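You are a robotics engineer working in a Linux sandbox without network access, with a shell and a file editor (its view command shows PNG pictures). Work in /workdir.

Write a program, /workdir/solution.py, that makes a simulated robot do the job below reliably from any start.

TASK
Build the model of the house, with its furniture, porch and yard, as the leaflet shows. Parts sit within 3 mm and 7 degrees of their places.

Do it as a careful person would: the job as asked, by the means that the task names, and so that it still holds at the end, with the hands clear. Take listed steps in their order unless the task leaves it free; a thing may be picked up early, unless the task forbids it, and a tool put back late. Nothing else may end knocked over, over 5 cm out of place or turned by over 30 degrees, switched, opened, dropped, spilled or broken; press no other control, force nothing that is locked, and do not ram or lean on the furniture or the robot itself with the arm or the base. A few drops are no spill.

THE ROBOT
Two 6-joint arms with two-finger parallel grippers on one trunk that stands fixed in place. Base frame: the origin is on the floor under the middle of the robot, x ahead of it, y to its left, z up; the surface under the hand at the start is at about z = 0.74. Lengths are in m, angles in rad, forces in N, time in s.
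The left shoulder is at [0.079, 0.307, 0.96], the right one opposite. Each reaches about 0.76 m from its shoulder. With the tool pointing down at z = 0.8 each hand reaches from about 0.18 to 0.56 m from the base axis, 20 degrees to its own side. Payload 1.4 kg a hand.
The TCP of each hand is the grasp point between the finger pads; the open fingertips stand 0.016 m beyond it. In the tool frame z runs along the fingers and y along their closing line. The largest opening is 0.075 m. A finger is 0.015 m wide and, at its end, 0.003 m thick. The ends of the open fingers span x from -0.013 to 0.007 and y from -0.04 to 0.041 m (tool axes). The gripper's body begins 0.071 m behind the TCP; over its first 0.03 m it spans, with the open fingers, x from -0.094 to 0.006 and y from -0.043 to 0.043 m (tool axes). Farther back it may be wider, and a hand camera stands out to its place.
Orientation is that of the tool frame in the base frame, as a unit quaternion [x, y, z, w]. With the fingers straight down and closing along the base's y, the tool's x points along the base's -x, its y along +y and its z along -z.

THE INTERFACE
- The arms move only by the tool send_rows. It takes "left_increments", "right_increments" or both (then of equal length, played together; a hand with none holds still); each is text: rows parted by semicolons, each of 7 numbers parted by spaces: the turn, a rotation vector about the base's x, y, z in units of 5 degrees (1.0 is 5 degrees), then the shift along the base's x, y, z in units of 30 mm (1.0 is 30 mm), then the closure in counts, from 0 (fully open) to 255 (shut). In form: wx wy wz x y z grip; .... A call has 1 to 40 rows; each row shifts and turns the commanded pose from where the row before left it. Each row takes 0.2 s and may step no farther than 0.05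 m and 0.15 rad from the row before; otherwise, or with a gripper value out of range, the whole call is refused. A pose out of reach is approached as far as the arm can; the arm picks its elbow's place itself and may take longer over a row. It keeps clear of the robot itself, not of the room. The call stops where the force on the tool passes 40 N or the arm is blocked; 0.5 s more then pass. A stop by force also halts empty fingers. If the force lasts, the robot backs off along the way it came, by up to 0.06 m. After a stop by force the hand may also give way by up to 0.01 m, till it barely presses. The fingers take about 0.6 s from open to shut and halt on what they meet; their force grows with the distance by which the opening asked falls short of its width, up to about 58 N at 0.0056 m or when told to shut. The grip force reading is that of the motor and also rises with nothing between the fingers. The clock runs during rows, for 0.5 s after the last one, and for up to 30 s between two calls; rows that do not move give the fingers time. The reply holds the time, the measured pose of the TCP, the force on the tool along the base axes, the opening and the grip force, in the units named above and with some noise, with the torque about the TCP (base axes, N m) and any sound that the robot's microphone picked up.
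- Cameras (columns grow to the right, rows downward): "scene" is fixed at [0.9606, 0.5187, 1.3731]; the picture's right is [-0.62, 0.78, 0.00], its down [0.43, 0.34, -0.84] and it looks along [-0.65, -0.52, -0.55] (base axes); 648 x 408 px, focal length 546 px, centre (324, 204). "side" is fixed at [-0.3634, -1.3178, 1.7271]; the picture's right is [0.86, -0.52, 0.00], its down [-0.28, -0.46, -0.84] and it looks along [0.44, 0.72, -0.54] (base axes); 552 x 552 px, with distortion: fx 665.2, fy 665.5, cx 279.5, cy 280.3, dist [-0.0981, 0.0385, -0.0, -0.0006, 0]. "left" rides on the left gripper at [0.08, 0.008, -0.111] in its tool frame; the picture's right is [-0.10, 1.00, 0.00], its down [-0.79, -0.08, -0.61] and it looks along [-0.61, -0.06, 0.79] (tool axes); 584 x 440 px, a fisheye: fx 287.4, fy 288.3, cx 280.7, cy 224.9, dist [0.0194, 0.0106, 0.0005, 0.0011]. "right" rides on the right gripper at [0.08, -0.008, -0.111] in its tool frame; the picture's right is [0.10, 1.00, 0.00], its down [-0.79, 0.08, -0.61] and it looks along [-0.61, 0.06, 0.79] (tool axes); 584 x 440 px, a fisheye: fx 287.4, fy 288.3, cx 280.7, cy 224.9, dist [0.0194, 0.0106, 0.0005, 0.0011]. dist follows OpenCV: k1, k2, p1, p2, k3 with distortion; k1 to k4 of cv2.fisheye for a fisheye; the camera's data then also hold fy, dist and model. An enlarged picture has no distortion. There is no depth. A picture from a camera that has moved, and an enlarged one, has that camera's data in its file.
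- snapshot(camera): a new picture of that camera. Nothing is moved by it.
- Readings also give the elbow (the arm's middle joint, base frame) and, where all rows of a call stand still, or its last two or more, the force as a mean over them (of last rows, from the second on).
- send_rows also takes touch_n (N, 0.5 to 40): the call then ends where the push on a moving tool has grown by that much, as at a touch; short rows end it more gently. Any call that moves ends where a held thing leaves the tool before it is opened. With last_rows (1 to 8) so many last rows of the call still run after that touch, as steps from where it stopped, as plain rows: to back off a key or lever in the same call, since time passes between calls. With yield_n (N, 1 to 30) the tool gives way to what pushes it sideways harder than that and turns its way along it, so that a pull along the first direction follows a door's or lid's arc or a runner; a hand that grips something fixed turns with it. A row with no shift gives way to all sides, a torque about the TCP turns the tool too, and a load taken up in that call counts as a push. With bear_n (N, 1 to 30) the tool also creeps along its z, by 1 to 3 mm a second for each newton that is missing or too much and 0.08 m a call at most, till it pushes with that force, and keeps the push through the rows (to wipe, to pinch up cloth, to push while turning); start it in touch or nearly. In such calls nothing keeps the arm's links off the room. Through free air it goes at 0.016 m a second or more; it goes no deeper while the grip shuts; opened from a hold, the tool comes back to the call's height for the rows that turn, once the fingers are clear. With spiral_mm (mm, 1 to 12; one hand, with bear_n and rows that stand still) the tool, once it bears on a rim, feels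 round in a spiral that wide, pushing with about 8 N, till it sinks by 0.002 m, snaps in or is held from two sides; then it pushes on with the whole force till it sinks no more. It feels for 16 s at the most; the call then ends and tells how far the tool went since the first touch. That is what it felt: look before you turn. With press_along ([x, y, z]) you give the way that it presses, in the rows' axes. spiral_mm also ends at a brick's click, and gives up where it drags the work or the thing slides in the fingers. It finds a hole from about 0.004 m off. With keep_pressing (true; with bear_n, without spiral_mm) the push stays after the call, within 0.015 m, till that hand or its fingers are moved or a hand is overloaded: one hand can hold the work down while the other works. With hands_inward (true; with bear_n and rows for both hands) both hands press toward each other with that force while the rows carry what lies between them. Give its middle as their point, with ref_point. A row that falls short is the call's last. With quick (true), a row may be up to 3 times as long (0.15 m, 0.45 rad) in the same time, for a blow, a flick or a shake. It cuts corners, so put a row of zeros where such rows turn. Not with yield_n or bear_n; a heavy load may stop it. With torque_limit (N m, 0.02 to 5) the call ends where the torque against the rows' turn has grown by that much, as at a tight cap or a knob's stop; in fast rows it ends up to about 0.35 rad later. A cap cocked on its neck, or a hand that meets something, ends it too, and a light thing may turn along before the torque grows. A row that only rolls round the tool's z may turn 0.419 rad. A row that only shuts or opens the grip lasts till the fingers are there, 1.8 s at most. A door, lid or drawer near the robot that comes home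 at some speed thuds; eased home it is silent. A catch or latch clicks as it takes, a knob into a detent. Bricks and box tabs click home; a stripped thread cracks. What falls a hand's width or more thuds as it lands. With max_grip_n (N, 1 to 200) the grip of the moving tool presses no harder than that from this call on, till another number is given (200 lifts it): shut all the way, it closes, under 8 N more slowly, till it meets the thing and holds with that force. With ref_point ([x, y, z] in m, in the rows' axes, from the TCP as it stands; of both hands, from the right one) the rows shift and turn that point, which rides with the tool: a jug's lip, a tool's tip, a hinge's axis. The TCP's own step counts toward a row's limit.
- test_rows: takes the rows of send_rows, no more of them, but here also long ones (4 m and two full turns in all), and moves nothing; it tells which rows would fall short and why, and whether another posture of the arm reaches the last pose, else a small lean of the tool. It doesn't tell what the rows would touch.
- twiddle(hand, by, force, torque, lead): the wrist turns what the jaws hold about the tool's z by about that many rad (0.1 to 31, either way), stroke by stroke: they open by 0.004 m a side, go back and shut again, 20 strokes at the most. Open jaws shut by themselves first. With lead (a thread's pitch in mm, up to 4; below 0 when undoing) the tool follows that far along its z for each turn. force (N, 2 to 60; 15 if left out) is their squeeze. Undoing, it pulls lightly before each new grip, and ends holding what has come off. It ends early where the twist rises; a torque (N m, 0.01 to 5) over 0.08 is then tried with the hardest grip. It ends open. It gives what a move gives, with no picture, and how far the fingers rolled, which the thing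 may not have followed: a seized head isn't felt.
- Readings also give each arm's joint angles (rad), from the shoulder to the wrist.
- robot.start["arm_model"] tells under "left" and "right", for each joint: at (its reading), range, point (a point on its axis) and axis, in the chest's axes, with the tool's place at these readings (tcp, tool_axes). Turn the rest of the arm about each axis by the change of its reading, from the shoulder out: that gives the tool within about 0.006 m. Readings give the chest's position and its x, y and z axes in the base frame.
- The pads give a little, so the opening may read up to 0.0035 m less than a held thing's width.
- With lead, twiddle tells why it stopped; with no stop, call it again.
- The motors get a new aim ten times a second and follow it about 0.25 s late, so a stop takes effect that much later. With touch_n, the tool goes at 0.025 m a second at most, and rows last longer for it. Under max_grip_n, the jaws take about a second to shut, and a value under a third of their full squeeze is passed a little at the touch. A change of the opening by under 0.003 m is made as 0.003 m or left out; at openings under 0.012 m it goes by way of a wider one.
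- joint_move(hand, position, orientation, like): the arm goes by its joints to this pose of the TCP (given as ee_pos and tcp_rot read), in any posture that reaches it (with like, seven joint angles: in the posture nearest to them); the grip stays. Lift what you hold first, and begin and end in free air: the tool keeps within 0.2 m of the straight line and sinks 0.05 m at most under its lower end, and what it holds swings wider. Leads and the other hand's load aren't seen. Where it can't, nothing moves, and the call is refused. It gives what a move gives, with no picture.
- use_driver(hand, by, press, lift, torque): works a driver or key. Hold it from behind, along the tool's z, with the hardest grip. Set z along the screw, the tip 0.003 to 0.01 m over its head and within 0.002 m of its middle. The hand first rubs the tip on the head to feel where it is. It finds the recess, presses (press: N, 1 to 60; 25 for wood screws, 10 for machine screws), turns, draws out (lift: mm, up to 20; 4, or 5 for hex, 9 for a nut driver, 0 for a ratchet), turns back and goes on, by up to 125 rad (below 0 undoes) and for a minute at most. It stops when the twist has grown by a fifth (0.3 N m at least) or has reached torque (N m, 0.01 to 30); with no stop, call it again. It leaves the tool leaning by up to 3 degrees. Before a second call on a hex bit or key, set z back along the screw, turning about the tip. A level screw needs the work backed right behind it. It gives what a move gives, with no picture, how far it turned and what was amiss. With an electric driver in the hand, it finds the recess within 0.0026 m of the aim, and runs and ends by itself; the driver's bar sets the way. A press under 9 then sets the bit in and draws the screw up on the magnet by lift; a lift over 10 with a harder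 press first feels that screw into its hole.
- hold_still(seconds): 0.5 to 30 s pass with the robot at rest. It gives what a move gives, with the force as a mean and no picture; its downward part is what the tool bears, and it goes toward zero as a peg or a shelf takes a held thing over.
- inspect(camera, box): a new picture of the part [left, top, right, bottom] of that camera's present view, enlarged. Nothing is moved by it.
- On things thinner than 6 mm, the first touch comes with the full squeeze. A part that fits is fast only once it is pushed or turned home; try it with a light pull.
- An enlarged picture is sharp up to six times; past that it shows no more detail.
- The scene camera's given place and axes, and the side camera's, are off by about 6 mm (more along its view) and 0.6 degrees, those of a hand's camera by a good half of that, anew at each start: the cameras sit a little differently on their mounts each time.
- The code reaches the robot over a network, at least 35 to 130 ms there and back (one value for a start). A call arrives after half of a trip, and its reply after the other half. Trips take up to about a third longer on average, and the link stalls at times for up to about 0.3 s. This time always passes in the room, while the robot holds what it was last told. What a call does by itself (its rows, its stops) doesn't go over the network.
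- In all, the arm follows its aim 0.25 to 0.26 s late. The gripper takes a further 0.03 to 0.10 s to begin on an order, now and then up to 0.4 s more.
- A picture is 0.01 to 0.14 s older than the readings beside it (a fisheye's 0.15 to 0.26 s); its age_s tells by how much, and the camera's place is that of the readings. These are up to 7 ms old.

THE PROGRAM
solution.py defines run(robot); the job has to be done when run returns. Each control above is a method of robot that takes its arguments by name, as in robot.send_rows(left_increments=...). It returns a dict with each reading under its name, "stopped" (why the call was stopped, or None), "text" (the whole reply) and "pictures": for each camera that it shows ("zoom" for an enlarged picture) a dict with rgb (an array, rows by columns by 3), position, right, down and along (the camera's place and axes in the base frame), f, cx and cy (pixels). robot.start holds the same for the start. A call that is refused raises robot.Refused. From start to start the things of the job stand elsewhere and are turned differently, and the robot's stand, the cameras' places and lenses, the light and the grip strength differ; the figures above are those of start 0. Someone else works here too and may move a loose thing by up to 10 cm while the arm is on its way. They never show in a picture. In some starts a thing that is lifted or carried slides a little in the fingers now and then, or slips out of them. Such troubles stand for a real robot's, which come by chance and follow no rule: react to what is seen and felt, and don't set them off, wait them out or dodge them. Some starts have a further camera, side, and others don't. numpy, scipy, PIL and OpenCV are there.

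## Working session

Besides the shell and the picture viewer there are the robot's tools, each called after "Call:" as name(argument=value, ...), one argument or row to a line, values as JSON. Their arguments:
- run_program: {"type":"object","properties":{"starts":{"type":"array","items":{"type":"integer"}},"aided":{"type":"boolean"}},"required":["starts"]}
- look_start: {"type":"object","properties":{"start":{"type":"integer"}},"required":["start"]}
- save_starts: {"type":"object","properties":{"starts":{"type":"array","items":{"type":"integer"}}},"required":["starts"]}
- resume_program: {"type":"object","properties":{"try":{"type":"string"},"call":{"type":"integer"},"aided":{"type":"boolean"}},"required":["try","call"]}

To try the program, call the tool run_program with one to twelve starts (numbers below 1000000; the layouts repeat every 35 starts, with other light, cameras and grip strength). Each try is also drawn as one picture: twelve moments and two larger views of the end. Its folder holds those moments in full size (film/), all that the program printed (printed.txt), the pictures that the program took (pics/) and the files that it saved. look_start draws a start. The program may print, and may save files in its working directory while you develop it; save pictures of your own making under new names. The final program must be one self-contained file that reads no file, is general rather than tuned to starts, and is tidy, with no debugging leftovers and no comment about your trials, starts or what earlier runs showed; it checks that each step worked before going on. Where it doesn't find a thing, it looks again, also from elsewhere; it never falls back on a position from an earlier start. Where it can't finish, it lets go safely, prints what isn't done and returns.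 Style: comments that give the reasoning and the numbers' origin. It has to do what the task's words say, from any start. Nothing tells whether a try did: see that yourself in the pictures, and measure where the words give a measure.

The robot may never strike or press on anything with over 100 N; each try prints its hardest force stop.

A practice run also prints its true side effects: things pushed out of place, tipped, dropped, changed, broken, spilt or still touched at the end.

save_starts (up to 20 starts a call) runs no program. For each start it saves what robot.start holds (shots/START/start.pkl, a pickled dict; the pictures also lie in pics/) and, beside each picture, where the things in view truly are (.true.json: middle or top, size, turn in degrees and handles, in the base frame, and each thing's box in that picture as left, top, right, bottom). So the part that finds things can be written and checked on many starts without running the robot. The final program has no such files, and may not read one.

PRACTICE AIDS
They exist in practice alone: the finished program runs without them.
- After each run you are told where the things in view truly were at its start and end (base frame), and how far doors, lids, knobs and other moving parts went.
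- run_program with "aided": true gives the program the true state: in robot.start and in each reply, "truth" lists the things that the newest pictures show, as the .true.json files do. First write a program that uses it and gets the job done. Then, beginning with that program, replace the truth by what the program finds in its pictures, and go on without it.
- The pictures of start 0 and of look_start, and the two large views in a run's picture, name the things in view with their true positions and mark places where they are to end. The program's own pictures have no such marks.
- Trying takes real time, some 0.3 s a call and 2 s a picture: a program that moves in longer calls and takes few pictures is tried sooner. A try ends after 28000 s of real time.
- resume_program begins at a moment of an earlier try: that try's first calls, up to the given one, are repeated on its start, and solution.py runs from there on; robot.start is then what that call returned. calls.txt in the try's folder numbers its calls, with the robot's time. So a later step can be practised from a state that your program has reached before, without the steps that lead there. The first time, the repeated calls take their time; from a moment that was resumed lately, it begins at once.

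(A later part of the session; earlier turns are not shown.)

```bash
cd /workdir/dev; cat d_fit.py e_find.py
```

```text
# ----------------------------------------------------------------------------------------------
# Measuring: the edges of known shapes are fitted to the pictures. Cameras and things are
# adjusted together, so what counts (a part against its hole) doesn't rest on the arm's readings.
# ----------------------------------------------------------------------------------------------

# A body's support is about 0.75 where it is and 0.3 where it isn't.
SHOWN, GONE = 0.5, 0.38


class View:
    """A picture, the Body that stands for its camera (x right, y down, z along), and what blocks it."""

    def __init__(self, picture, camera, blockers=()):
        self.camera, self.blockers = camera, list(blockers)
        self.rgb = np.asarray(picture['rgb'])
        self.size = np.array(self.rgb.shape[1::-1])
        self.f = np.array([picture['f'], picture.get('fy', picture['f'])], float)
        self.centre = np.array([picture['cx'], picture['cy']], float) - 0.5
        self.lens, self.dist = picture.get('model'), picture.get('dist')

    def image(self):
        return cv2.GaussianBlur(self.rgb.astype(np.float32), (0, 0), 0.8)

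    @property
    def eye(self):
        return self.camera.T[:3, 3]

    def pixels(self, rays):
        """Directions in the camera's axes to pixels."""
        x, y, z = np.moveaxis(rays, -1, 0)
        if self.lens == 'fisheye':
            r = np.sqrt(x * x + y * y) + 1e-12
            a = np.arctan2(r, z)
            gain = a / r * np.polyval([*self.dist[::-1], 1], a * a)
            x, y = x * gain, y * gain
        else:
            x, y = x / np.maximum(z, 1e-6), y / np.maximum(z, 1e-6)
            if self.lens:
                k1, k2, p1, p2, k3 = self.dist
                r2 = np.minimum(x * x + y * y, 1.0)
                gain = 1 + r2 * (k1 + r2 * (k2 + r2 * k3))
                x, y = x * gain + 2 * p1 * x * y + p2 * (r2 + 2 * x * x), y * gain + p1 * (r2 + 2 * y * y) + 2 * p2 * x * y
        return np.stack([x * self.f[0] + self.centre[0], y * self.f[1] + self.centre[1]], -1)

    def project(self, points):
        return self.pixels(apply(inv(self.camera.T), points))

    def rays(self, pixels):
        """Pixels to unit directions in the base frame."""
        xy = (pixels - self.centre) / self.f
        if self.lens == 'fisheye':
            a = r = length(xy)[..., None] + 1e-12
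            for _ in range(5):
                a = r / np.polyval([*self.dist[::-1], 1], a * a)
            local = np.concatenate([xy / r * np.sin(a), np.cos(a)], -1)
        else:
            local = np.concatenate([xy, np.ones_like(xy[..., :1])], -1)
            for _ in range(4 if self.lens else 0):
                local[..., :2] += (pixels - self.pixels(local)) / self.f
        return unit(local) @ self.camera.T[:3, :3].T

    def inside(self, pixels, margin=2):
        u, v = np.moveaxis(pixels, -1, 0)
        ok = (u >= margin) & (v >= margin) & (u <= self.size[0] - 1 - margin) & (v <= self.size[1] - 1 - margin)
        if self.lens == 'fisheye':  # its corners are black beyond about 315 px
            ok &= (u - self.centre[0]) ** 2 + (v - self.centre[1]) ** 2 < 305 ** 2
        return ok

    def frame(self, points, border):
        """The square to enlarge so as to show these points, or None if the whole picture does as well."""
        pixels = self.project(points)
        low, high = pixels.min(0), pixels.max(0)
        side = max((high - low).max() + 2 * border * self.f[0] / length(points - self.eye).mean(), self.size[0] / 6)
        corner = np.clip((low + high - side) / 2, 0, self.size - side)
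        return [int(v) for v in (*corner, *(corner + side))] if side < 0.7 * self.size[1] else None

    def sample(self, pixels):
        flat = pixels.reshape(len(pixels), -1, 2).astype(np.float32)
        colours = cv2.remap(self.image, flat, None, cv2.INTER_LINEAR, borderMode=cv2.BORDER_REPLICATE)
        return colours.reshape(*pixels.shape[:-1], 3)

    def depth(self, rays, others):
        """How far these rays get before they meet the other bodies or the robot."""
        return cast([*others, *self.blockers], self.eye, rays)

    def shows(self, points, others):
        ok = self.inside(self.project(points))
        sight = points[ok] - self.eye
        ok[ok] = self.depth(unit(sight), others) > length(sight) - 0.3 * MM
        return ok

    def edges_of(self, body, others, spacing=6):
        """The edge points of a body that this view should show, every so many pixels, in its frame."""
        eye = apply(inv(body.T), self.eye)
        pixel = max(length(eye - body.shape.middle), 0.08) / self.f[0]
        points, along = body.shape.seen_edges(eye, max(spacing * pixel, 0.5 * MM, body.shape.radius / 60))
        ok = self.shows(apply(body.T, points), [other for other in others if other is not body])
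        return points[ok], along[ok]


class Matches:
    """For each visible edge point of a body, the strongest steps of colour within reach across it."""

    def __init__(self, view, body, others, reach):
        self.view, self.body = view, body
        self.points, along = view.edges_of(body, others)
        self.count = len(self.points)
        if not self.count:
            return
        T = inv(view.camera.T) @ body.T
        sight = apply(T, self.points)
        ray = unit(sight)
        self.across = unit(np.cross(ray, along @ T[:3, :3].T))
        # Pixels per radian across the edge, so that all below is in pixels for any lens.
        place = view.pixels(ray)
        tangent = unit(view.pixels(ray + 1e-4 * np.cross(self.across, ray)) - place)
        normal = np.c_[-tangent[:, 1], tangent[:, 0]]
        self.scale = ((view.pixels(ray + 1e-4 * self.across) - place) * normal).sum(1) / 1e-4
        self.density = np.abs(self.scale) / length(sight)  # pixels per metre
        span = np.ceil(np.clip(reach * np.median(self.density), 3, 50))
        offsets = np.arange(-span - 2, span + 3)
        grid = (place[:, None, None] + offsets[:, None, None] * normal[:, None, None]
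                + np.array([-2, 0, 2])[:, None] * tangent[:, None, None])
        profile = view.sample(grid).mean(2)
        # Steps in dark places count for more, as they do for the eye.
        step = length(profile[:, 2:] - profile[:, :-2]) / 2 / np.sqrt((profile[:, 1:-1].mean(2) + 40) / 160)
        left, mid, right = step[:, :-2], step[:, 1:-1], step[:, 2:]
        peak = np.where((mid > left) & (mid >= right), mid, 0)
        best = np.argsort(-peak, axis=1)[:, :4]
        left, mid, right, peak = (np.take_along_axis(v, best, 1) for v in (left, mid, right, peak))
        self.offsets = offsets[2:-2][best] + 0.5 * (left - right) / np.minimum(left - 2 * mid + right, -1e-6)
        self.strength = peak ** 2 / (peak ** 2 + 8.0 ** 2) * (peak / (peak.max(1, keepdims=True) + 1e-6)) ** 0.5

    def terms(self, blur):
        """Each point's distance from its likely step, in blurs; its weight; its place; the distance's gradient."""
        camera = self.view.camera.T
        world = apply(self.body.T, self.points)
        sight = world - camera[:3, 3]
        blur = np.maximum(blur * self.density, 1.0)
        normal = self.across @ camera[:3, :3].T * (self.scale / length(sight) / blur)[:, None]
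        gap = (sight * normal).sum(1)[:, None] - self.offsets / blur[:, None]
        share = self.strength * np.exp(-0.5 * gap ** 2)
        total = share.sum(1)
        return (share * gap).sum(1) / (total + 1e-9), total / (total + 0.15), world, normal

    def support(self):
        """How many of the edge points have a clear step right on them."""
        return self.terms(0.4 * MM)[1].sum() if self.count else 0.0


def adjust(matches, priors, blurs):
    """Gauss-Newton over the bodies in priors, {body: (pose, covariance)} in their parents' frames.

    Returns their new covariances.
    """
    slot = {body: slice(6 * i, 6 * i + 6) for i, body in enumerate(priors)}
    for blur in blurs:
        H, g = np.zeros((6 * len(slot),) * 2), np.zeros(6 * len(slot))
        for body, (T, covariance) in priors.items():
            H[slot[body], slot[body]] = np.linalg.inv(covariance)
            g[slot[body]] = np.linalg.solve(covariance, difference(body.local, T))
        frames = {body: (body.T[:3, 3], body.parent.T[:3, :3] if body.parent else np.eye(3)) for body in slot}
        for m in matches:
            residual, weight, world, normal = m.terms(blur)
            # A point is good to half a blur. Neighbours share their errors, so no more than 60 count.
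            w = 2 * np.sqrt(weight * min(1, 60 / m.count))
            J = np.zeros((m.count, len(g)))
            for sign, moved in ((1, m.body), (-1, m.view.camera)):
                for body in frames.keys() & moved.lineage():
                    origin, axes = frames[body]
                    J[:, slot[body]] += np.c_[np.cross(world - origin, normal) @ axes, normal @ axes] * (sign * w[:, None])
            H += J.T @ J
            g += J.T @ (residual * w)
        step = -np.linalg.solve(H, g)
        for body in slot:
            body.local = nudged(body.local, step[slot[body]])
    covariance = np.linalg.inv(H)
    return {body: covariance[slot[body], slot[body]] for body in slot}


def fit(pairs, others, priors, reach):
    """Fit each (view, body), searching ever nearer. Returns the last matches and the covariances."""
    for reach in np.geomspace(reach, 1.2 * MM, max(2, int(np.log2(reach / (0.6 * MM)) + 0.7))):
        matches = [m for m in (Matches(view, body, others, reach) for view, body in pairs) if m.count > 3]
        pairs = [(m.view, m.body) for m in matches]
        covariances = adjust(matches, priors, np.geomspace(reach / 2, reach / 5, 4))
    return matches, covariances


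def support(matches, body):
    """The share of a body's edge points that were found; a mere handful counts for little."""
    own = [m for m in matches if m.body is body]
    return sum(m.support() for m in own) / (sum(m.count for m in own) + 10)


def best_fit(pairs, others, body, starts, prior, reach):
    """Parallel edges leave false fits beside the true one: fit from several starts and keep the best. Its support."""
    results = []
    for body.local in starts:
        matches, _ = fit(pairs, others, {body: prior}, reach)
        results.append((sum(m.support() for m in matches) / (sum(m.count for m in matches) + 10), body.local))
    shown, body.local = max(results, key=lambda result: result[0])
    return shown


# ----------------------------------------------------------------------------------------------
# Finding: many poses of a shape are scored against all pictures at once, and the best are bred on.
# ----------------------------------------------------------------------------------------------

# The paints as the cameras show them in middling light.
COLOURS = {'beige': (206, 183, 141), 'blue': (90, 100, 104), 'brick': (106, 58, 43), 'brown': (78, 50, 31),
           'chimney': (128, 64, 49), 'green': (103, 128, 68), 'grey': (85, 81, 76), 'leaf': (59, 81, 47),
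           'orange': (200, 115, 60), 'red': (172, 85, 70), 'rug': (66, 38, 28), 'slate': (95, 91, 90),
           'sofa': (105, 81, 52), 'tan': (105, 80, 55), 'trunk': (55, 43, 26), 'white': (178, 162, 138),
           'yellow': (158, 122, 42)}
# Directions all round, about 14 degrees apart.
LOOKS = (about(2, np.arange(200) * 2.39996) @ about(1, np.arccos(np.linspace(0.995, -0.995, 200))))[:, :, 2]
SAMPLES = 48
# The scores from which a find is worth a closer look, is believed after one, and needs none.
FOUND, LIKELY, SURE = 0.25, 0.35, 0.46


def tone(rgb):
    """Hue and brightness, in units of how much light and shade change them."""
    r, g, b = np.moveaxis(np.log(np.asarray(rgb, np.float32) + 10), -1, 0)
    return np.stack([(r - g) / 0.15, (b - g) / 0.18, (r + g + b) / 3 / 0.55], -1)


@functools.cache
def appearance(shape, look):
    """What shows of a shape from one direction: rows of edge point, its direction, face point, its tone."""
    eye = shape.middle + LOOKS[look] * max(0.25, 2 * shape.radius)
    points, along = shape.seen_edges(eye, shape.radius / 16)
    rays = unit(RANDOM.uniform(shape.low, shape.high, (400, 3)) - eye)
    reach = shape.cast(eye, rays)
    faces = eye + rays[np.isfinite(reach)] * reach[np.isfinite(reach), None]
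    faces = [(*point, *tone(COLOURS[name])) for point, name in zip(faces, shape.colours(faces)) if name] or [(np.nan,) * 6]
    return np.c_[np.resize(RANDOM.permutation(np.c_[points, along]), (SAMPLES, 6)), np.resize(faces, (SAMPLES, 6))].astype(np.float32)


def edge_maps(view):
    """For each pixel, how far it is (in thirds of a pixel) to an edge of each of eight directions."""
    gain = 8 / np.sqrt((view.image.mean(2, keepdims=True) + 40) / 160)
    dx, dy = (cv2.Sobel(view.image, cv2.CV_32F, *order, scale=1 / 8) * gain for order in ((1, 0), (0, 1)))
    floor = max(16, 2.5 * np.median(np.hypot(dx, dy).max(2)))  # well above this camera's grain
    edges = cv2.Canny(dx.astype(np.int16), dy.astype(np.int16), floor, 1.7 * floor, L2gradient=True) > 0
    direction = np.arctan2(2 * (dx * dy).sum(2), (dx * dx - dy * dy).sum(2)) / 2 + np.pi / 2
    maps = [cv2.distanceTransform(np.uint8(~edges | (np.abs(np.sin(direction - k * np.pi / 8)) > 0.33)), cv2.DIST_L2, 3)
            for k in range(8)]
    return np.minimum(3 * np.stack(maps, -1), 255).astype(np.uint8)


class Search:
    """Some pictures, and the bodies that are known to stand in them."""
    STEP = 4  # pixels between the rays that tell what the known bodies hide

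    def __init__(self, views, known):
        self.views, self.known = views, list(known)
        self.edges, self.tones = [edge_maps(view) for view in views], [tone(view.image) for view in views]
        grids = [np.stack(np.meshgrid(*(np.arange(0, n, self.STEP) + 1.5 for n in view.size)), -1) for view in views]
        self.rays = [view.rays(grid).reshape(-1, 3) for view, grid in zip(views, grids)]
        self.depths = [view.depth(rays, known).reshape(grid.shape[:2]) for view, rays, grid in zip(views, self.rays, grids)]

    def add(self, body):
        self.known.append(body)
        for view, rays, depth in zip(self.views, self.rays, self.depths):
            np.minimum(depth, body.cast(view.eye, rays).reshape(depth.shape), out=depth)

    def prospects(self, shape, middles):
        """By view and by place: the pixel of a shape's middle, the pixels to a metre there, and whether it shows."""
        for view, depth in zip(self.views, self.depths):
            sight = apply(inv(view.camera.T), middles)
            pixels, density = view.pixels(sight), view.f[0] / length(sight)
            u, v = (pixels + 0.5).clip(0, view.size - 1).astype(int).T
            clear = view.inside(pixels) & (depth[v // self.STEP, u // self.STEP] > length(sight))
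            near = view.inside(pixels, -0.7 * shape.radius * density) & (sight[:, 2] > 0)
            yield u, v, density, clear * 0.5 + near * 0.5

    def score(self, shape, poses, blur, rough=False):
        """How well the shape shows at each pose, from 0 to 1, with edges allowed to be off by blur.

        A rough score makes do with a quarter of the samples, in each pose's three best views.
        """
        total, weight = np.zeros(len(poses)), np.zeros(len(poses))
        samples = SAMPLES // 4 if rough else SAMPLES
        _, _, densities, shown = np.stack(list(self.prospects(shape, apply(poses, shape.middle))), 1)
        ranks = np.argsort(np.argsort(-densities * shown, 0), 0)
        used = (shown > 0) & (ranks < (3 if rough else 8))
        for view, edges, tones, depth, density, some in zip(self.views, self.edges, self.tones, self.depths, densities, used):
            for chunk in np.array_split(np.flatnonzero(some), some.sum() // 2000 + 1) if some.any() else ():
                M = (inv(view.camera.T) @ poses[chunk]).astype(np.float32)
                looks, which = np.unique((-apply(M, shape.middle)[:, None] @ M[:, :3, :3] @ LOOKS.T)[:, 0].argmax(1), return_inverse=True)
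                rows = np.array([appearance(shape, look)[:samples] for look in looks])[which]

                def lookup(points):
                    pixels = np.nan_to_num(view.pixels(points), nan=-9)
                    u, v = np.moveaxis((pixels + 0.5).clip(0, view.size - 1).astype(int), -1, 0)
                    return pixels, u, v, view.inside(pixels) & (depth[v // self.STEP, u // self.STEP] > length(points) - 8 * MM)

                points = apply(M, rows[..., :3])
                pixels, u, v, seen = lookup(points)
                du, dv = np.moveaxis(view.pixels(points + 1e-3 * rows[..., 3:6] @ M[:, :3, :3].swapaxes(1, 2)) - pixels, -1, 0)
                k = np.round(np.arctan2(dv, du) * 8 / np.pi).astype(int)
                width = 3 * np.maximum(blur * density[chunk], 1.2)[:, None]
                along, across = (np.exp(-0.5 * (edges[v, u, (k + n) % 8] / width) ** 2) for n in (0, 4))
                # In clutter there are edges of every direction; those across count against.
                line = ((along - 0.4 * along * across) * seen).sum(1) / (seen.sum(1) + 1)
                _, u, v, lit = lookup(apply(M, rows[:, :samples // 2, 6:9]))
                alike = np.nan_to_num(np.exp(-0.5 * length(tones[v, u] - rows[:, :samples // 2, 9:]) ** 2))
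                paint = ((alike * lit).sum(1) + 0.5) / (lit.sum(1) + 1)
                # A picture counts as far as it shows the shape whole and large.
                share = seen.mean(1) * np.minimum(shape.radius * density[chunk] / 30, 1)
                total[chunk] += share * line * (0.25 + 0.75 * paint)
                weight[chunk] += share
        return total / (weight + 0.15)

    def likely(self, shape, places):
        """The places, raised onto what is under them; first those with the shape's colours and edges all round."""
        places = np.c_[places[:, :2], self.ground(places)]
        paints = tone([COLOURS[solid.colour] for solid in shape.solids if solid.colour])
        sums = np.zeros((3, len(places)))
        prospects = self.prospects(shape, places + Z * 0.6 * (shape.high - shape.low).min())
        for edges, tones, (u, v, density, shown) in zip(self.edges, self.tones, prospects):
            radius = shape.radius * density
            weight = (shown == 1) * np.minimum(radius / 30, 1) ** 2
            sums += (weight, weight * np.exp(-0.5 * length(tones[v, u][:, None] - paints).min(1) ** 2),
                     weight * np.exp(-0.5 * (edges[v, u] / (3 * 0.6 * radius[:, None])) ** 2).mean(1))
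        return places[np.argsort(-sums[1] * sums[2] / (sums[0] + 0.15) ** 2)]

    def ground(self, points):
        """The height of the known bodies under these points."""
        sky = np.r_[points.mean(0)[:2], 100]
        rays = unit(points - sky)
        return 100 + rays[:, 2] * cast(self.known, sky, rays)

    def seeds(self, kind, rests, places):
        """The poses of a kind resting in these ways at these places, turned all round."""
        step = min(1.3 * grid_step(kind.shape) / kind.shape.radius, 30 * DEG)
        poses = []
        for rest in rests:
            full = 2 * np.pi / (len(kind.turns) if abs(rest[2, 2]) > 0.99 else 1)
            turns = about(2, np.linspace(0, full, int(np.ceil(full / step)), endpoint=False))
            poses.append((pose(turns[:, None], places) @ rest).reshape(-1, 4, 4))
        return np.concatenate(poses)

    def breed(self, shape, seeds, scatter, blur, keep=4):
        """The best few distinct poses near the seeds. scatter is how far off a seed may be."""
        if len(seeds) > 3000:
            seeds = seeds[np.argsort(-self.score(shape, seeds, blur, rough=True))[:max(1000, len(seeds) // 40)]]
        poses = distinct(shape, seeds[np.argsort(-self.score(shape, seeds, blur))], 2 * blur, 12 * keep)
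        centring = pose(p=shape.middle)
        for narrowing, count in ((0.8, 8), (0.6, 5), (0.45, 3), (0.3, 2), (0.2, 1)):
            changes = RANDOM.normal(size=(len(poses), 32, 6)) * scatter * narrowing
            changes[:, 0] = 0
            changes[:, :12, [0, 1, 5]] = 0  # most things stand level on what is under them
            children = nudged(poses[:, None] @ centring, changes) @ inv(centring)
            scores = self.score(shape, children.reshape(-1, 4, 4), blur * narrowing).reshape(len(poses), -1)
            poses = children[np.arange(len(poses)), scores.argmax(1)][np.argsort(-scores.max(1))]
            poses = distinct(shape, poses, blur, count * keep)
        return poses

    def polish(self, shape, poses, covariance, reach):
        """Fit each of these poses; the best score and pose."""
        results = []
        for T in poses:
            body = Body(shape, T)
            fit([(view, body) for view in self.views], self.known, {body: (T, covariance)}, reach)
            results.append(body.T)
        scores = self.score(shape, np.array(results), 0.7 * MM)
        return scores.max(), results[scores.argmax()]

    def find(self, kind, rests, places):
        """The best score and pose of a part that lies loose at one of these places."""
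        step = grid_step(kind.shape)
        tilt = min(8, 0.25 / kind.shape.radius)  # what a step of the mat's height does to a part of this size
        scatter = six((tilt, tilt, min(12, 0.6 * step / kind.shape.radius / DEG)), (0.6 * step / MM, 0.6 * step / MM, 3))
        poses = self.breed(kind.shape, self.seeds(kind, rests, places), scatter, 0.6 * step)
        return self.polish(kind.shape, poses, np.diag(scatter ** 2), 0.4 * step)

    def near(self, shape, T):
        """The best score and pose of a part that stands about at T, but may lean."""
        scatter = six(min(10, 0.4 / shape.radius), 4)
        seeds = scattered(T, np.diag((1.5 * scatter) ** 2), 1500)
        return self.polish(shape, [T, *self.breed(shape, seeds, scatter, 3 * MM)], np.diag(scatter ** 2), 2.5 * MM)


def grid_step(shape):
    return max(5 * MM, shape.radius / 12)


def grid(shape, low, high):
    """Places over a rectangle of the table, as close as a search for this shape needs them."""
    x, y = np.meshgrid(*(np.arange(a, b, grid_step(shape)) for a, b in zip(low[:2], high[:2])))
    return np.c_[x.ravel(), y.ravel(), np.full(x.size, TABLE_TOP)]


def distinct(shape, poses, apart, count):
    """The first so many poses that differ from all before them by more than apart."""
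    corners = apply(poses, np.array([shape.low, shape.high, (shape.low[0], shape.high[1], shape.low[2])]))
    kept, free = [], np.ones(len(poses), bool)
    while free.any() and len(kept) < count:
        kept.append(free.argmax())
        free &= length(corners - corners[kept[-1]]).max(1) > apart
    return poses[kept]
```

```bash
cd /workdir/dev; cat f_plan.py
```

```text
# ----------------------------------------------------------------------------------------------
# Planning: which hand takes a part by which grasp, and the way there. Costs are in units of
# "about as risky as a tool that leans by 45 degrees"; what can't be done costs inf.
# ----------------------------------------------------------------------------------------------

TAKE_GAP, LEAVE_GAP = 14 * MM, 8 * MM  # how much wider than a part the fingers are before and after
STANDOFF = 40 * MM                     # a hand looks at a part from here, and leaves it to here
OVERHEAD = 16 * MM                     # a part arrives this far above where it could touch its seat
MARGIN = 18 * MM                       # what a travelling hand keeps from everything
# From its camera, a hand's fingers are seen between 30 and 55 degrees off the tool's axis.
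CLEAR_VIEW, BEHIND_FINGERS = 18 * DEG, 42 * DEG
REGRASP = 5                            # the cost of changing the grasp on the way


class Part(Body):
    def __init__(self, kind, T=None, parent=None):
        super().__init__(kind.shape, T, parent)
        self.kind, self.shunned, self.alarm = kind, [], GONE

    @property
    def placed(self):
        """Whether it has ever been seen."""
        return self.local is not None

    def near(self, other, margin=0):
        return length(self.middle - other.middle) < self.shape.radius + margin


class Seat(Part):
    """A place for a part. Its gates are the heights at which the part has to be threaded on its way down."""

    def __init__(self, kind, local, parent, gates=None):
        super().__init__(kind, local, parent)
        self.gates = gates or (kind.depth,)

    def above(self, height):
        return self.T @ pose(p=Z * height)

    def misfit(self, part):
        """How far the part's middle is from its place, and by how much it is turned."""
        T = inv(self.T) @ part.T
        turns = length(difference(T, self.kind.turns)[:, :3]).min() if len(self.kind.turns) <= 4 else angle(T[:3, 2], Z)
        return length(apply(T, self.shape.middle) - self.shape.middle), turns

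    def holds(self, part):
        """The task allows 3 mm and 7 degrees; the rest is kept for the error of measuring."""
        return part.kind is self.kind and all(np.less(self.misfit(part), (2.4 * MM, 5 * DEG)))


def backed(tool, distance=STANDOFF):
    return tool @ pose(p=-Z * distance)


def rate(arm, tools, openings, obstacles, spare):
    """The cost of each row of tool poses; its first pose is the one at the work."""
    shape = tools.shape[:-3]
    tools, openings = tools.reshape(-1, *tools.shape[-3:]), np.broadcast_to(openings, shape).ravel().clip(None, WIDEST)
    cost, ease, room = np.full(len(tools), np.inf), np.ones(len(tools)), np.ones(len(tools))
    ok = np.flatnonzero((slack(joints_for(arm.side, tools[:, 0])) > -0.35) & (tools[:, 0, 2, 2] < 0.3))
    for k in range(tools.shape[1]):
        if len(ok):
            q = arm.joints(tools[ok, k], 2)
            ease[ok] = np.minimum(ease[ok], slack(q))
            q, ok = q[ease[ok] > spare], ok[ease[ok] > spare]
        if len(ok):
            room[ok] = np.minimum(room[ok], arm.clearance(q, openings[ok], obstacles))
            ok = ok[room[ok] > (spare - 0.05) * 0.03]
    cost[ok] = ((angle(tools[ok, 0, :3, 2], -Z) / (45 * DEG)) ** 2 + 2 * (1 - np.minimum(ease[ok] / 0.3, 1)) ** 2
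                + 2 * (1 - np.minimum(room[ok] / (5 * MM), 1)) ** 2)
    return cost.reshape(shape)


def take_costs(arm, kind, T, grasps, widths, obstacles, spare=0.05):
    """For a part that stands at T: by grasp and by the way round."""
    tools = T @ kind.turns @ grasps[:, None]
    ways = np.stack([tools, backed(tools), shifted(tools, Z * (kind.depth + 10 * MM))], 2)
    return rate(arm, ways, widths[:, None] + TAKE_GAP, obstacles, spare)


def put_costs(arm, seat, grasps, widths, obstacles, spare=0.05):
    """By grasp and by the way round."""
    held = seat.kind.turns @ grasps[:, None]
    ways = np.stack([seat.T @ held, seat.above(seat.gates[0] + OVERHEAD) @ held, backed(seat.T @ held, STANDOFF / 2)], 2)
    return rate(arm, ways, widths[:, None] + LEAVE_GAP, obstacles, spare)


def route(arm, goal, obstacles, margin):
    """Joint angles to go through to goal, keeping margin from all things, except near the two ends."""
    ends = np.array([arm.q, goal])
    load = arm.cargo
    opening = arm.opening if arm.load else max(arm.opening, WIDEST * (1 - arm.grip / 255))
    room = arm.clearance(ends, opening, obstacles, load)

    def free(q, slope):
        need = (room - MM + slope * length((q[:, None] - ends) * LEVERS)).min(1).clip(None, margin)
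        return arm.clearance(q, opening, obstacles, load) >= need

    tools = arm.tool(ends)
    exits = [way for d in (0.03, 0.06, 0.1) for way in (shifted(tools, Z * d), backed(tools, d))]
    for slope, count in ((0.25, 0), (0.25, 150), (0.1, 400), (0, 400)):
        between = ends[0] + RANDOM.uniform(-0.2, 1.2, (count, 1)).clip(0, 1) * (ends[1] - ends[0])
        between += RANDOM.normal(size=(count, 6)) * RANDOM.uniform(0, 0.35, (count, 1))
        nodes = arm.joints(np.concatenate([*exits, shifted(arm.tool(between), RANDOM.uniform(0, 0.18, (count, 1)) * Z)]), 1)
        nodes = nodes[slack(nodes) > 0]
        nodes = np.vstack([ends, nodes[free(nodes, slope)][:70]]) if len(nodes) else ends
        span = length((nodes[:, None] - nodes) * LEVERS)
        cost, sound = span + 0.04, set()
        # Legs are checked only as the shortest way comes to need them.
        for _ in range(150):
            distance, before = dijkstra(cost, indices=0, return_predecessors=True)
            if np.isinf(distance[1]):
                break
            path = [1]
            while path[0]:
                path.insert(0, before[path[0]])
            for a, b in itertools.pairwise(path):
                if (a, b) not in sound and not free(np.linspace(nodes[a], nodes[b], int(span[a, b] / 0.01) + 3), slope).all():
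                    cost[a, b] = cost[b, a] = np.inf
                    break
                sound.add((a, b))
            else:
                return nodes[path[1:]]
    raise NoWay(f'the {arm.name} arm has no free way')


def viewpoints(arm, target, distances, obstacles, bearing=CLEAR_VIEW):
    """The joint angles from which the hand's camera has target at this angle from the tool's axis."""
    azimuth, pitch, roll, distance = (v.ravel() for v in np.meshgrid(
        np.arange(0, 360, 20) * DEG, np.arange(10, 81, 14) * DEG, np.array([0, -35, 35, -70, 70]) * DEG, distances))
    sight = about(2, azimuth) @ about(1, -pitch) @ about(2, roll)
    R = sight @ about(1, bearing) @ DOWN
    q = arm.joints(pose(R, target + sight[:, :, 2] * distance[:, None] - R @ inv(arm.hand.local)[:3, 3]), 2)
    q = q[slack(q) > 0.1]
    return q[arm.clearance(q, WIDEST, obstacles, arm.cargo) > MARGIN] if len(q) else q


def telling(eye, body, others, blind):
    """How many of a body's edge points show from eye, and how well they tell its place along blind."""
    points, along = body.shape.seen_edges(apply(inv(body.T), eye), body.shape.radius / 16)
    sight = apply(body.T, points) - eye
    across = unit(np.cross(sight, along @ body.T[:3, :3].T))[cast(others, eye, unit(sight)) > length(sight) - 0.3 * MM]
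    return (0.2 + (across @ blind) ** 2).sum()


def meetings(giver, taker, given, taken, widths, part, obstacles):
    """The giver's joint angles at which both hands can have the part by these grasps, or None."""
    places = np.array(list(itertools.product((0.27, 0.33, 0.39), (-0.12, -0.04, 0.04, 0.12), (0.88, 0.93, 0.98, 1.03))))
    poses = pose(Rotation.random(6000, RANDOM).as_matrix(), RANDOM.choice(places, 6000)) @ pose(p=-part.shape.middle)
    poses = poses[(slack(joints_for(giver.side, poses @ given)) > 0.1) & (slack(joints_for(taker.side, poses @ taken)) > 0.1)]
    if not len(poses):
        return None
    cost = poses[:, 2, 3] * 10  # the lower, the shorter a fall
    for arm, grasp, width in zip((giver, taker), (given, taken), widths):
        cost = cost + rate(arm, np.stack([poses @ grasp, backed(poses @ grasp)], 1), width + TAKE_GAP, obstacles, 0.15)
    for k in np.argsort(cost)[:min(12, np.isfinite(cost).sum())]:
        q = giver.joints(poses[k] @ given)
        taking = taker.joints(np.array([poses[k] @ taken, backed(poses[k] @ taken)]))
        if (gaps(apply(poses[k], part.shape.skin(8 * MM)), 0, obstacles).min() > 15 * MM
                and taker.clearance(taking, widths[1] + TAKE_GAP, giver.bodies(q, widths[0] + LEAVE_GAP)).min() > 2 * MM):
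            return q
    return None


def next_move(arms, part, seat, spots, obstacles):
    """The first move of the cheapest way to get a part into its seat.

    ('take', arm, grasp, width), ('put', arm, seat, turn) or ('pass', giver, q, taker, grasp, width).
    If no one grasp will do, the part is set down at one of the spots, or changes hands, or both.
    """
    kind, holder = part.kind, next((arm for arm in arms if arm.load is part), None)
    grasps, widths, costs = kind.grasps
    for grasp in part.shunned:
        costs = costs + 1.5 * np.exp(-length(difference(kind.turns @ grasps[:, None], grasp) / six(20, 6)).min(1) ** 2)
    if holder:
        own = inv(part.local)[None], np.array([holder.opening + MM])
        starts = {holder: (np.zeros(1), *own)}
    else:
        taking = {arm: take_costs(arm, kind, part.T, grasps, widths, obstacles) + costs[:, None] for arm in arms}
        starts = {arm: (cost.min(1), grasps, widths) for arm, cost in taking.items()}
    spare = 0 if holder else 0.05
    options = []

    def offer(cost, arm, i, move):
        if np.isfinite(cost):
            grasp = None if holder else kind.turns[taking[arm][i].argmin()] @ grasps[i]
            options.append((cost, move if holder else ('take', arm, grasp, widths[i])))

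    def offer_puts(place, then):
        for arm, (cost, held, held_widths) in starts.items():
            some = np.flatnonzero(np.isfinite(cost))
            if len(some):
                total = put_costs(arm, place, held[some], held_widths[some], obstacles, spare) + cost[some, None] + then
                i, k = np.unravel_index(total.argmin(), total.shape)
                offer(total.min(), arm, some[i], ('put', arm, place, kind.turns[k]))

    def best():
        return min(options, key=lambda option: option[0], default=(np.inf, None))

    offer_puts(seat, 0)
    if best()[0] > REGRASP + 3:
        finish = {arm: put_costs(arm, seat, grasps, widths, obstacles).min(1) + costs for arm in arms}
        useful = []
        for spot in spots():
            then = min((take_costs(arm, kind, spot.T, grasps[ok], widths[ok], obstacles).min(1) + cost[ok]).min(initial=np.inf)
                       for arm, cost in finish.items() for ok in [np.isfinite(cost)])
            if np.isfinite(then) and (holder or length(spot.middle - part.middle) > 5 * MM):
                useful.append((spot, then + REGRASP))
                offer_puts(*useful[-1])
            if len(options) > 8:
                break
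        if best()[0] > 2 * REGRASP + 5:
            for giver, (cost, held, held_widths) in starts.items():
                taker = next(arm for arm in arms if arm is not giver)
                onward = np.min([finish[taker]] + [put_costs(taker, spot, grasps, widths, obstacles).min(1) + then + costs
                                                   for spot, then in useful[:4]], 0)
                for total, i, grasp, width in passes(kind, cost, held, held_widths, onward)[:25]:
                    q = meetings(giver, taker, held[i], grasp, (held_widths[i], width), part, obstacles)
                    if q is not None:
                        offer(total + REGRASP, giver, i, ('pass', giver, q, taker, grasp, width))
                        break
    if not options:
        raise NoWay(f'no grasp brings the {kind.name} to its place')
    return best()[1]


def passes(kind, cost, held, held_widths, onward):
    """Pairs of grasps that leave room for both hands, cheapest first: cost, giver's number, grasp, width."""
    grasps, widths, _ = kind.grasps
    turns = kind.turns[::max(1, len(kind.turns) // 4)]
    takers = np.flatnonzero(np.isfinite(onward))
    takers = takers[np.argsort(onward[takers] + RANDOM.random(len(takers)))[:70]]
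    pairs = []
    for i in np.argsort(cost + RANDOM.random(len(cost)))[:min(20, np.isfinite(cost).sum())] if len(takers) else ():
        giver = [Body(hand_shape(round((held_widths[i] + LEAVE_GAP) / MM)), held[i])]
        tools = turns[:, None] @ grasps[takers]
        room = gaps(apply(tools, hand_points(np.minimum(widths[takers] + TAKE_GAP, WIDEST))), HAND_RADII, giver).min(2)
        pairs += [(cost[i] + onward[takers[j]] + 2 * (1 - min(room[k, j] / (10 * MM), 1)), i, tools[k, j], widths[takers[j]])
                  for k, j in zip(*np.nonzero(room > 3 * MM))]
    return sorted(pairs, key=lambda pair: pair[0])
```

```bash
cd /workdir/dev; cat g_eyes.py
```

```text
# ----------------------------------------------------------------------------------------------
# The scene: what is known of the room, and the looking that keeps it up to date. Its frame is
# the robot's, except that it is tied to the lawn base, to which the arms are calibrated.
# ----------------------------------------------------------------------------------------------

TOP = Body(Shape([box(3000, 3000, (700, TABLE_TOP / MM))]), np.eye(4))
MAT_TOP, LAWN_TOP = TABLE_TOP + MAT * MM, TABLE_TOP + (MAT + LAWN) * MM
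# Until the kit has been looked over, the hands keep above all of it and short of the leaflet.
UNSEEN_KIT = Body(Shape([box(3000, 3000, (700, 865))]), np.eye(4))
UNSEEN_LEAFLET = Body(Shape([box((530, 900), 3000, (700, 1100))]), np.eye(4))
WORKSPACE = np.array([(0.16, -0.62), (0.7, 0.56)])  # the part of the table that the hands can reach
# How far things may be off when a picture is fitted: what lies flat, what is seated, what is loose.
FLAT, SEATED, LOOSE = spread((0.02, 0.02, 0.1), (0.3, 0.3, 0.05)), spread(0.3, 0.3), spread(1.5, 1.5)


def level(T, z):
    return at(T[0, 3] / MM, T[1, 3] / MM, z / MM, np.arctan2(T[1, 0], T[0, 0]) / DEG)


class Scene:
    def __init__(self, robot):
        self.robot, self.lenses = robot, robot.start['pictures']
        self.arms = left, right = Arm(robot, 'left'), Arm(robot, 'right')
        left.other, right.other = right, left
        # All parts exist from the start; things are those whose place is known.
        self.tray, self.base = Part(TRAY), Part(BASE)
        self.parts = [self.base] + [Part(kind) for kind, _, _ in STEPS]
        self.seats = [Seat(kind, T, next(part for part in self.parts if part.kind is under), GATES.get(kind)) for kind, under, T in STEPS]
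        self.things, self.doubtful = [TOP], {}
        self.leaflet, self.unseen = UNSEEN_LEAFLET, [UNSEEN_KIT]

    @property
    def missing(self):
        return sorted((part for part in self.parts if part not in self.things), key=lambda part: -part.shape.radius)

    def sitter(self, seat):
        return next((part for part in self.things if part.parent is seat.parent and seat.holds(part)), None)

    def place(self, part, T):
        """Take note of where a part stands: in a seat, or loose."""
        part.attach(None, T)
        part.attach(next((seat.parent for seat in self.seats if seat.parent in self.things and seat.holds(part)), None))
        self.doubtful.pop(part, None)
        if part not in self.things:
            self.things.append(part)

    def lose(self, part):
        self.things = [thing for thing in self.things if part not in thing.lineage()]
        self.doubtful = {thing: shown for thing, shown in self.doubtful.items() if thing in self.things}

    def obstacles(self, *but):
        return [thing for thing in self.things if thing not in but] + [self.leaflet, *self.unseen]

    def travel(self, arm, goal):
        """Go to these joint angles through free air; the other arm makes way if it has to."""
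        other = arm.other
        ahead = np.linspace(arm.q, goal, 12)[1:]
        if not other.parked and not other.load and arm.clearance(ahead, WIDEST, other.bodies(), arm.cargo).min() < MARGIN:
            self.park(other)
        for q in route(arm, goal, self.obstacles(arm.load) + other.bodies(), MARGIN):
            arm.follow([q])

    def park(self, arm):
        if not arm.parked:
            for q in route(arm, PARKED, self.obstacles(arm.load) + arm.other.bodies(), MARGIN):
                arm.follow([q])

    def face(self, arms, target, eyes, subject=None, others=(), bearing=CLEAR_VIEW):
        """Turn the camera of one of these arms to target, from another side than these eyes. That arm, or None.

        subject is a body that should show well. others are in the way besides the things.
        """
        choices = []
        for arm in arms:
            obstacles = self.obstacles(arm.load) + list(others) + (arm.other.bodies() if arm.other.load else [])
            q = viewpoints(arm, target, (0.24, 0.3, 0.37), obstacles, bearing)
            if len(q):
                cameras = arm.cameras(q)
                sight = unit(target - cameras[:, :3, 3])
                novelty = np.min([np.full(len(q), 1.2)] + [angle(sight, unit(target - eye[:3, 3])) + 0.3 * angle(cameras[:, :3, 0], eye[:3, 0])
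                                                           for eye in eyes], 0)
                # From 35 degrees off the vertical, tops and sides show about equally well.
                worth = (novelty - (angle(sight, -Z) - 35 * DEG) ** 2 - 0.1 * length((q - arm.q) * LEVERS)
                         - length(target - cameras[:, :3, 3]) - 2 * bool(arm.load))
                best = np.argsort(-worth)
                best = best[np.unique(np.round(cameras[best, :3, 3] / 0.03), axis=0, return_index=True)[1]]
                choices += [(worth[i], arm, q[i], cameras[i, :3, 3]) for i in best]
        choices = sorted(choices, key=lambda choice: -choice[0])[:60]
        if subject:
            blind = unit(target - eyes[-1][:3, 3]) if eyes else Z
            screens = [thing for thing in self.things if getattr(thing, 'kind', None) is not subject.kind or not subject.near(thing)] + list(others)
            choices.sort(key=lambda choice: -0.5 * choice[0] - np.log(1 + telling(choice[3], subject, screens, blind)))
        for _, arm, q, _ in choices[:3]:
            try:
                self.travel(arm, q)
                return arm
            except NoWay:
                continue
        return None

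    def pictures(self, arms, points=None, border=0.03):
        """New views from these hands, enlarged to the points and a border round them if that shows more."""
        replies = []
        for arm in arms:
            arm.update()
            frame = None if points is None else View(self.lenses[arm.name], arm.camera).frame(points, border)
            replies.append(self.robot.inspect(camera=arm.name, box=frame) if frame else self.robot.snapshot(camera=arm.name))
        blockers = TRUNK + [Body(body.shape, body.local, body.parent) for arm in self.arms for body in arm.bodies()]
        return [View(*reply['pictures'].values(), arm.camera, blockers) for arm, reply in zip(arms, replies)]

    def measure(self, views, reach, subject=None, doubt=FLAT, starts=1, keep=()):
        """Fit the hands' cameras, a subject and all else that shows to new views. Says whether the subject showed.

        The arms learn from it. Bystanders may give a little, but only those in keep stay so; if they
        don't show where they should, they are noted as doubtful.
        """
        arms = [arm for arm in self.arms if any(view.camera is arm.camera for view in views)]
        bystanders = [thing for thing in self.things[1:] if thing is not subject]
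        priors = {thing: (thing.local, FLAT if thing in (self.tray, self.base) else SEATED if thing.parent else LOOSE) for thing in bystanders}
        priors |= {arm.camera: arm.calibration.predict()[:2] for arm in arms}
        pairs = list(itertools.product(views, bystanders))
        if subject:
            prior, own = (subject.local, doubt), [(view, subject) for view in views]
            if starts > 1:
                pairs = [(m.view, m.body) for m in fit(pairs, self.things, priors, reach)[0]]
                best_fit(own, self.things, subject, scattered(*prior, starts), prior, reach)
                reach = 1.5 * MM
            pairs, priors[subject] = pairs + own, prior
        matches, covariances = fit(pairs, self.things, priors, reach)
        shown = not subject or support(matches, subject) > SHOWN
        for thing in bystanders:
            own = [m for m in matches if m.body is thing]
            if sum(m.count for m in own) > 60 and support(own, thing) < thing.alarm and thing is not self.tray:
                self.doubtful[thing] = support(own, thing)
        for body, (local, _) in priors.items():
            if not shown or (body in bystanders and body not in (self.tray, self.base, *keep)):
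                body.local = local
        for arm in arms if shown else ():
            arm.calibration.learn(arm.camera.local, covariances[arm.camera])
        return shown

    def look_over(self, places, views, part=None):
        """Add a view of each of these places to views; enlarged, if it is for the sake of a part."""
        for place in places:
            arm = self.face(self.arms, place, [view.camera.T for view in views[-3:]], part)
            if arm:
                views += self.pictures([arm], part.corners if part else None, 0.06)
                self.measure(views[-1:], 6 * MM)
        return views

    # ---- The first look round ----

    def search_base(self, view, seeds=None):
        """The base's score and pose as one view has it, with the camera up to some degrees off."""
        search = Search([view], [TOP])
        if seeds is None:
            seeds = search.seeds(BASE, BASE.rests[:1], grid(BASE.shape, (0.2, -0.3), (0.6, 0.2)) + Z * MAT * MM)
        scatter = six((2, 2, 3), 8)
        return search.polish(BASE.shape, search.breed(BASE.shape, seeds, scatter, 8 * MM), np.diag(scatter ** 2), 6 * MM)

    def set_base(self, rough):
        """The fixed camera knows its place better than a raw hand does: if it agrees, it sets the frame."""
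        blockers = TRUNK + [body for arm in self.arms for body in arm.bodies(arm.home, WIDEST)]
        if 'scene' in self.lenses:
            score, T = self.search_base(View(self.lenses['scene'], Body(None, camera_pose(self.lenses['scene'])), blockers))
            if score > FOUND and np.all(np.abs(difference(T, rough)) < six(12, 70)):
                rough = T
        self.place(self.base, level(rough, LAWN_TOP))

    def calibrate(self, arm):
        """Views of the base from all round, until five have taught the arm where it truly is."""
        eyes, good = [], []
        while len(good) < 5:
            known = self.base in self.things
            if len(eyes) > 11 or not self.face([arm], self.base.middle if known else np.array([0.37, -0.06, LAWN_TOP]), eyes):
                raise Trouble(f'the {arm.name} hand cannot see the lawn base')
            view, = self.pictures([arm])
            camera, doubt, _ = arm.calibration.predict()
            eyes.append(camera)
            score, T = self.search_base(view, camera @ inv(scattered(camera, 2 * doubt, 2500)) @ self.base.T if good else None)
            if score > FOUND:
                if not known:
                    self.set_base(T)
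                view.camera.local = self.base.T @ inv(T) @ camera
                if self.measure([view], 2.5 * MM, self.base, FLAT / 100):
                    good.append(view)
        return good

    def measure_fingers(self, arm):
        """The camera's mount is off by up to a centimetre; its own fingers, narrow and wide, tell how."""
        given, eyes, results = arm.hand.local, [], []
        doubt = spread(0.4, (3, 3, 6))
        # The dark fingers show best against the lawn.
        while len(eyes) < 4 and self.face([arm], self.base.middle, eyes, bearing=BEHIND_FINGERS):
            eyes.append(arm.camera.T)
            camera, hand, pairs = Body(None, np.eye(4)), Body(None, given), []
            for opening in (0.014, WIDEST):
                arm.open(opening)
                fingers = Shape(finger_solids(arm.opening / MM, 7))
                view, = self.pictures([arm], apply(arm.hand.T, fingers.corners[fingers.corners[:, 2] > -0.03]), 0.015)
                view.camera, view.blockers = camera, [Body(RAIL, np.eye(4), hand)]
                pairs.append((view, Body(fingers, np.eye(4), hand)))
            results.append((best_fit(pairs, [], hand, scattered(given, doubt, 24), (given, doubt), 5 * MM), hand.local))
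            if results[-1][0] > 1.2 * SHOWN:
                break
        arm.hand.local = max(results + [(GONE, given)], key=lambda result: result[0])[1]

    def find_tray(self, views):
        """The mat lies lengthwise before the robot, under the base."""
        search = Search(views, self.things)
        x, y, yaw = (v.ravel() for v in np.meshgrid(np.arange(-90, 91, 9), np.arange(-120, 121, 9), np.arange(-15, 16, 1.5)))
        seeds = at(x + self.base.T[0, 3] / MM, y + self.base.T[1, 3] / MM, MAT_TOP / MM, yaw)
        scatter = six((0.01, 0.01, 0.8), (5, 5, 0.1))
        _, T = search.polish(LOADED_TRAY, search.breed(LOADED_TRAY, seeds, scatter, 6 * MM), np.diag(scatter ** 2), 4 * MM)
        # Its many parallel edges leave false fits a few millimetres beside the true one.
        beside = T @ at((0, 5, -5, 0, 0), (0, 0, 0, 5, -5))
        score, T = search.polish(LOADED_TRAY, beside, np.diag(scatter ** 2), 3 * MM)
        if score < FOUND / 2:
            raise Trouble('the mat is not to be seen')
        self.tray.local, self.tray.shape = T, LOADED_TRAY
        self.things.append(self.tray)
        self.leaflet = Body(LEAFLET, np.eye(4), self.tray)

    def tour(self, views):
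        """Views of both ends of the mat and of the table beyond them."""
        for side in (-1, 1):
            places = np.array([(-60, 250, 30), (110, 250, 30), (-60, 400, 0), (90, 400, 0), (200, 400, 0)]) * (1, side, 1) * MM
            self.look_over(apply(self.tray.T, places), views)
        return views

    def check_holders(self, views):
        """Tell which of the missing parts stand in the holders."""
        missing, search = self.missing, Search(views, self.things)
        worth = np.zeros((len(SLOTS), len(missing)))
        for row, (kinds, local) in zip(worth, SLOTS):
            for kind in kinds:
                part = Part(kind, local, self.tray)
                # The score knows the colours; the support has every window's edge.
                row[[kind is other.kind for other in missing]] = (search.score(kind.shape, part.T[None], 1.2 * MM)[0] + support(
                    [Matches(view, part, self.things, 1.5 * MM) for view in views], part))
        for i, j in zip(*linear_sum_assignment(-worth)):
            if worth[i, j] > SHOWN + FOUND / 2:
                self.place(missing[j], self.tray.T @ SLOTS[i][1])

    def survey(self):
        views = []
        for arm in self.arms:
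            self.park(arm.other)
            views += self.calibrate(arm)
            self.measure_fingers(arm)
        self.find_tray(views)
        self.tour(views)
        # The first views were taken with the arms still poorly known; fit all of them once more, together.
        priors = {view.camera: (view.camera.local, spread(0.3, 2.5)) for view in views} | {self.tray: (self.tray.local, 25 * FLAT)}
        fit(list(itertools.product(views, (self.base, self.tray))), self.things, priors, 3 * MM)
        self.check_holders(views)
        self.tray.shape = TRAY.shape
        self.find_missing(views, WORKSPACE, MAT_TOP + 4 * MM)
        self.unseen = []

    # ---- Finding parts ----

    def confirm(self, part):
        """Two close looks at where a part is thought to be, to measure it afresh. Says whether it is there."""
        views = self.look_over([part.middle] * 2, [], part)
        score, T = Search(views, [thing for thing in self.things if thing is not part]).near(part.shape, part.T) if views else (0, None)
        if score > LIKELY:
            if part in self.doubtful and length(apply(T, part.shape.corners) - part.corners).max() < 2 * MM:
                part.alarm = min(part.alarm, self.doubtful[part] - 0.03)  # a false alarm: this part just shows poorly
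            self.place(part, T)
        else:
            self.lose(part)
        return score > LIKELY

    def find_missing(self, views, area, highest=np.inf):
        """Search these views for the missing parts, between two corners of the table and no higher than this.

        The likeliest places come first, and upright before lying. Finds that leave a doubt get a closer look.
        """
        search, guesses = Search(views, self.things), {}
        for some, rests in itertools.product((slice(700), slice(700, 3000)), (slice(1), slice(1, None))):
            for part in self.missing:
                places = grid(part.shape, *area)
                places = places[(search.ground(places) < highest) & (gaps(places + Z * 0.02, 0, [self.leaflet]) > 0)]
                places = search.likely(part.shape, places)[some]
                score, T = search.find(part.kind, part.kind.rests[rests], places) if len(places) else (0, None)
                if score > SURE:
                    self.place(part, T)
                    search.add(part)
                elif score > FOUND:
                    guesses[score] = part, T
        for _, (part, T) in sorted(guesses.items(), reverse=True):
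            if part not in self.things and gaps(apply(T, part.shape.middle)[None], 0, self.things)[0] > 0:
                part.attach(None, T)
                self.confirm(part)

    def seek(self):
        """Look for the missing parts: where they were last, then round there, then all over the table."""
        self.unseen = [UNSEEN_KIT]
        for part in self.missing:
            if part not in self.things and part.placed and not self.confirm(part):
                middle = np.r_[part.middle[:2], MAT_TOP].clip((*WORKSPACE[0], 0), (*WORKSPACE[1], 1))
                # Things are moved by up to 10 cm, and bounce about as far.
                views = self.look_over(middle + np.array([(1, 1, 0), (-1, -1, 0), (1, -1, 0), (-1, 1, 0)]) * 0.04, [])
                self.find_missing(views, middle[:2] + np.array([[-0.14], [0.14]]))
        if self.missing:
            views = self.tour(self.look_over(apply(self.tray.T, np.array([(0, -100, 0), (0, 100, 0)] * 2) * MM), []))
            self.find_missing(views, WORKSPACE)
        self.unseen = []
```

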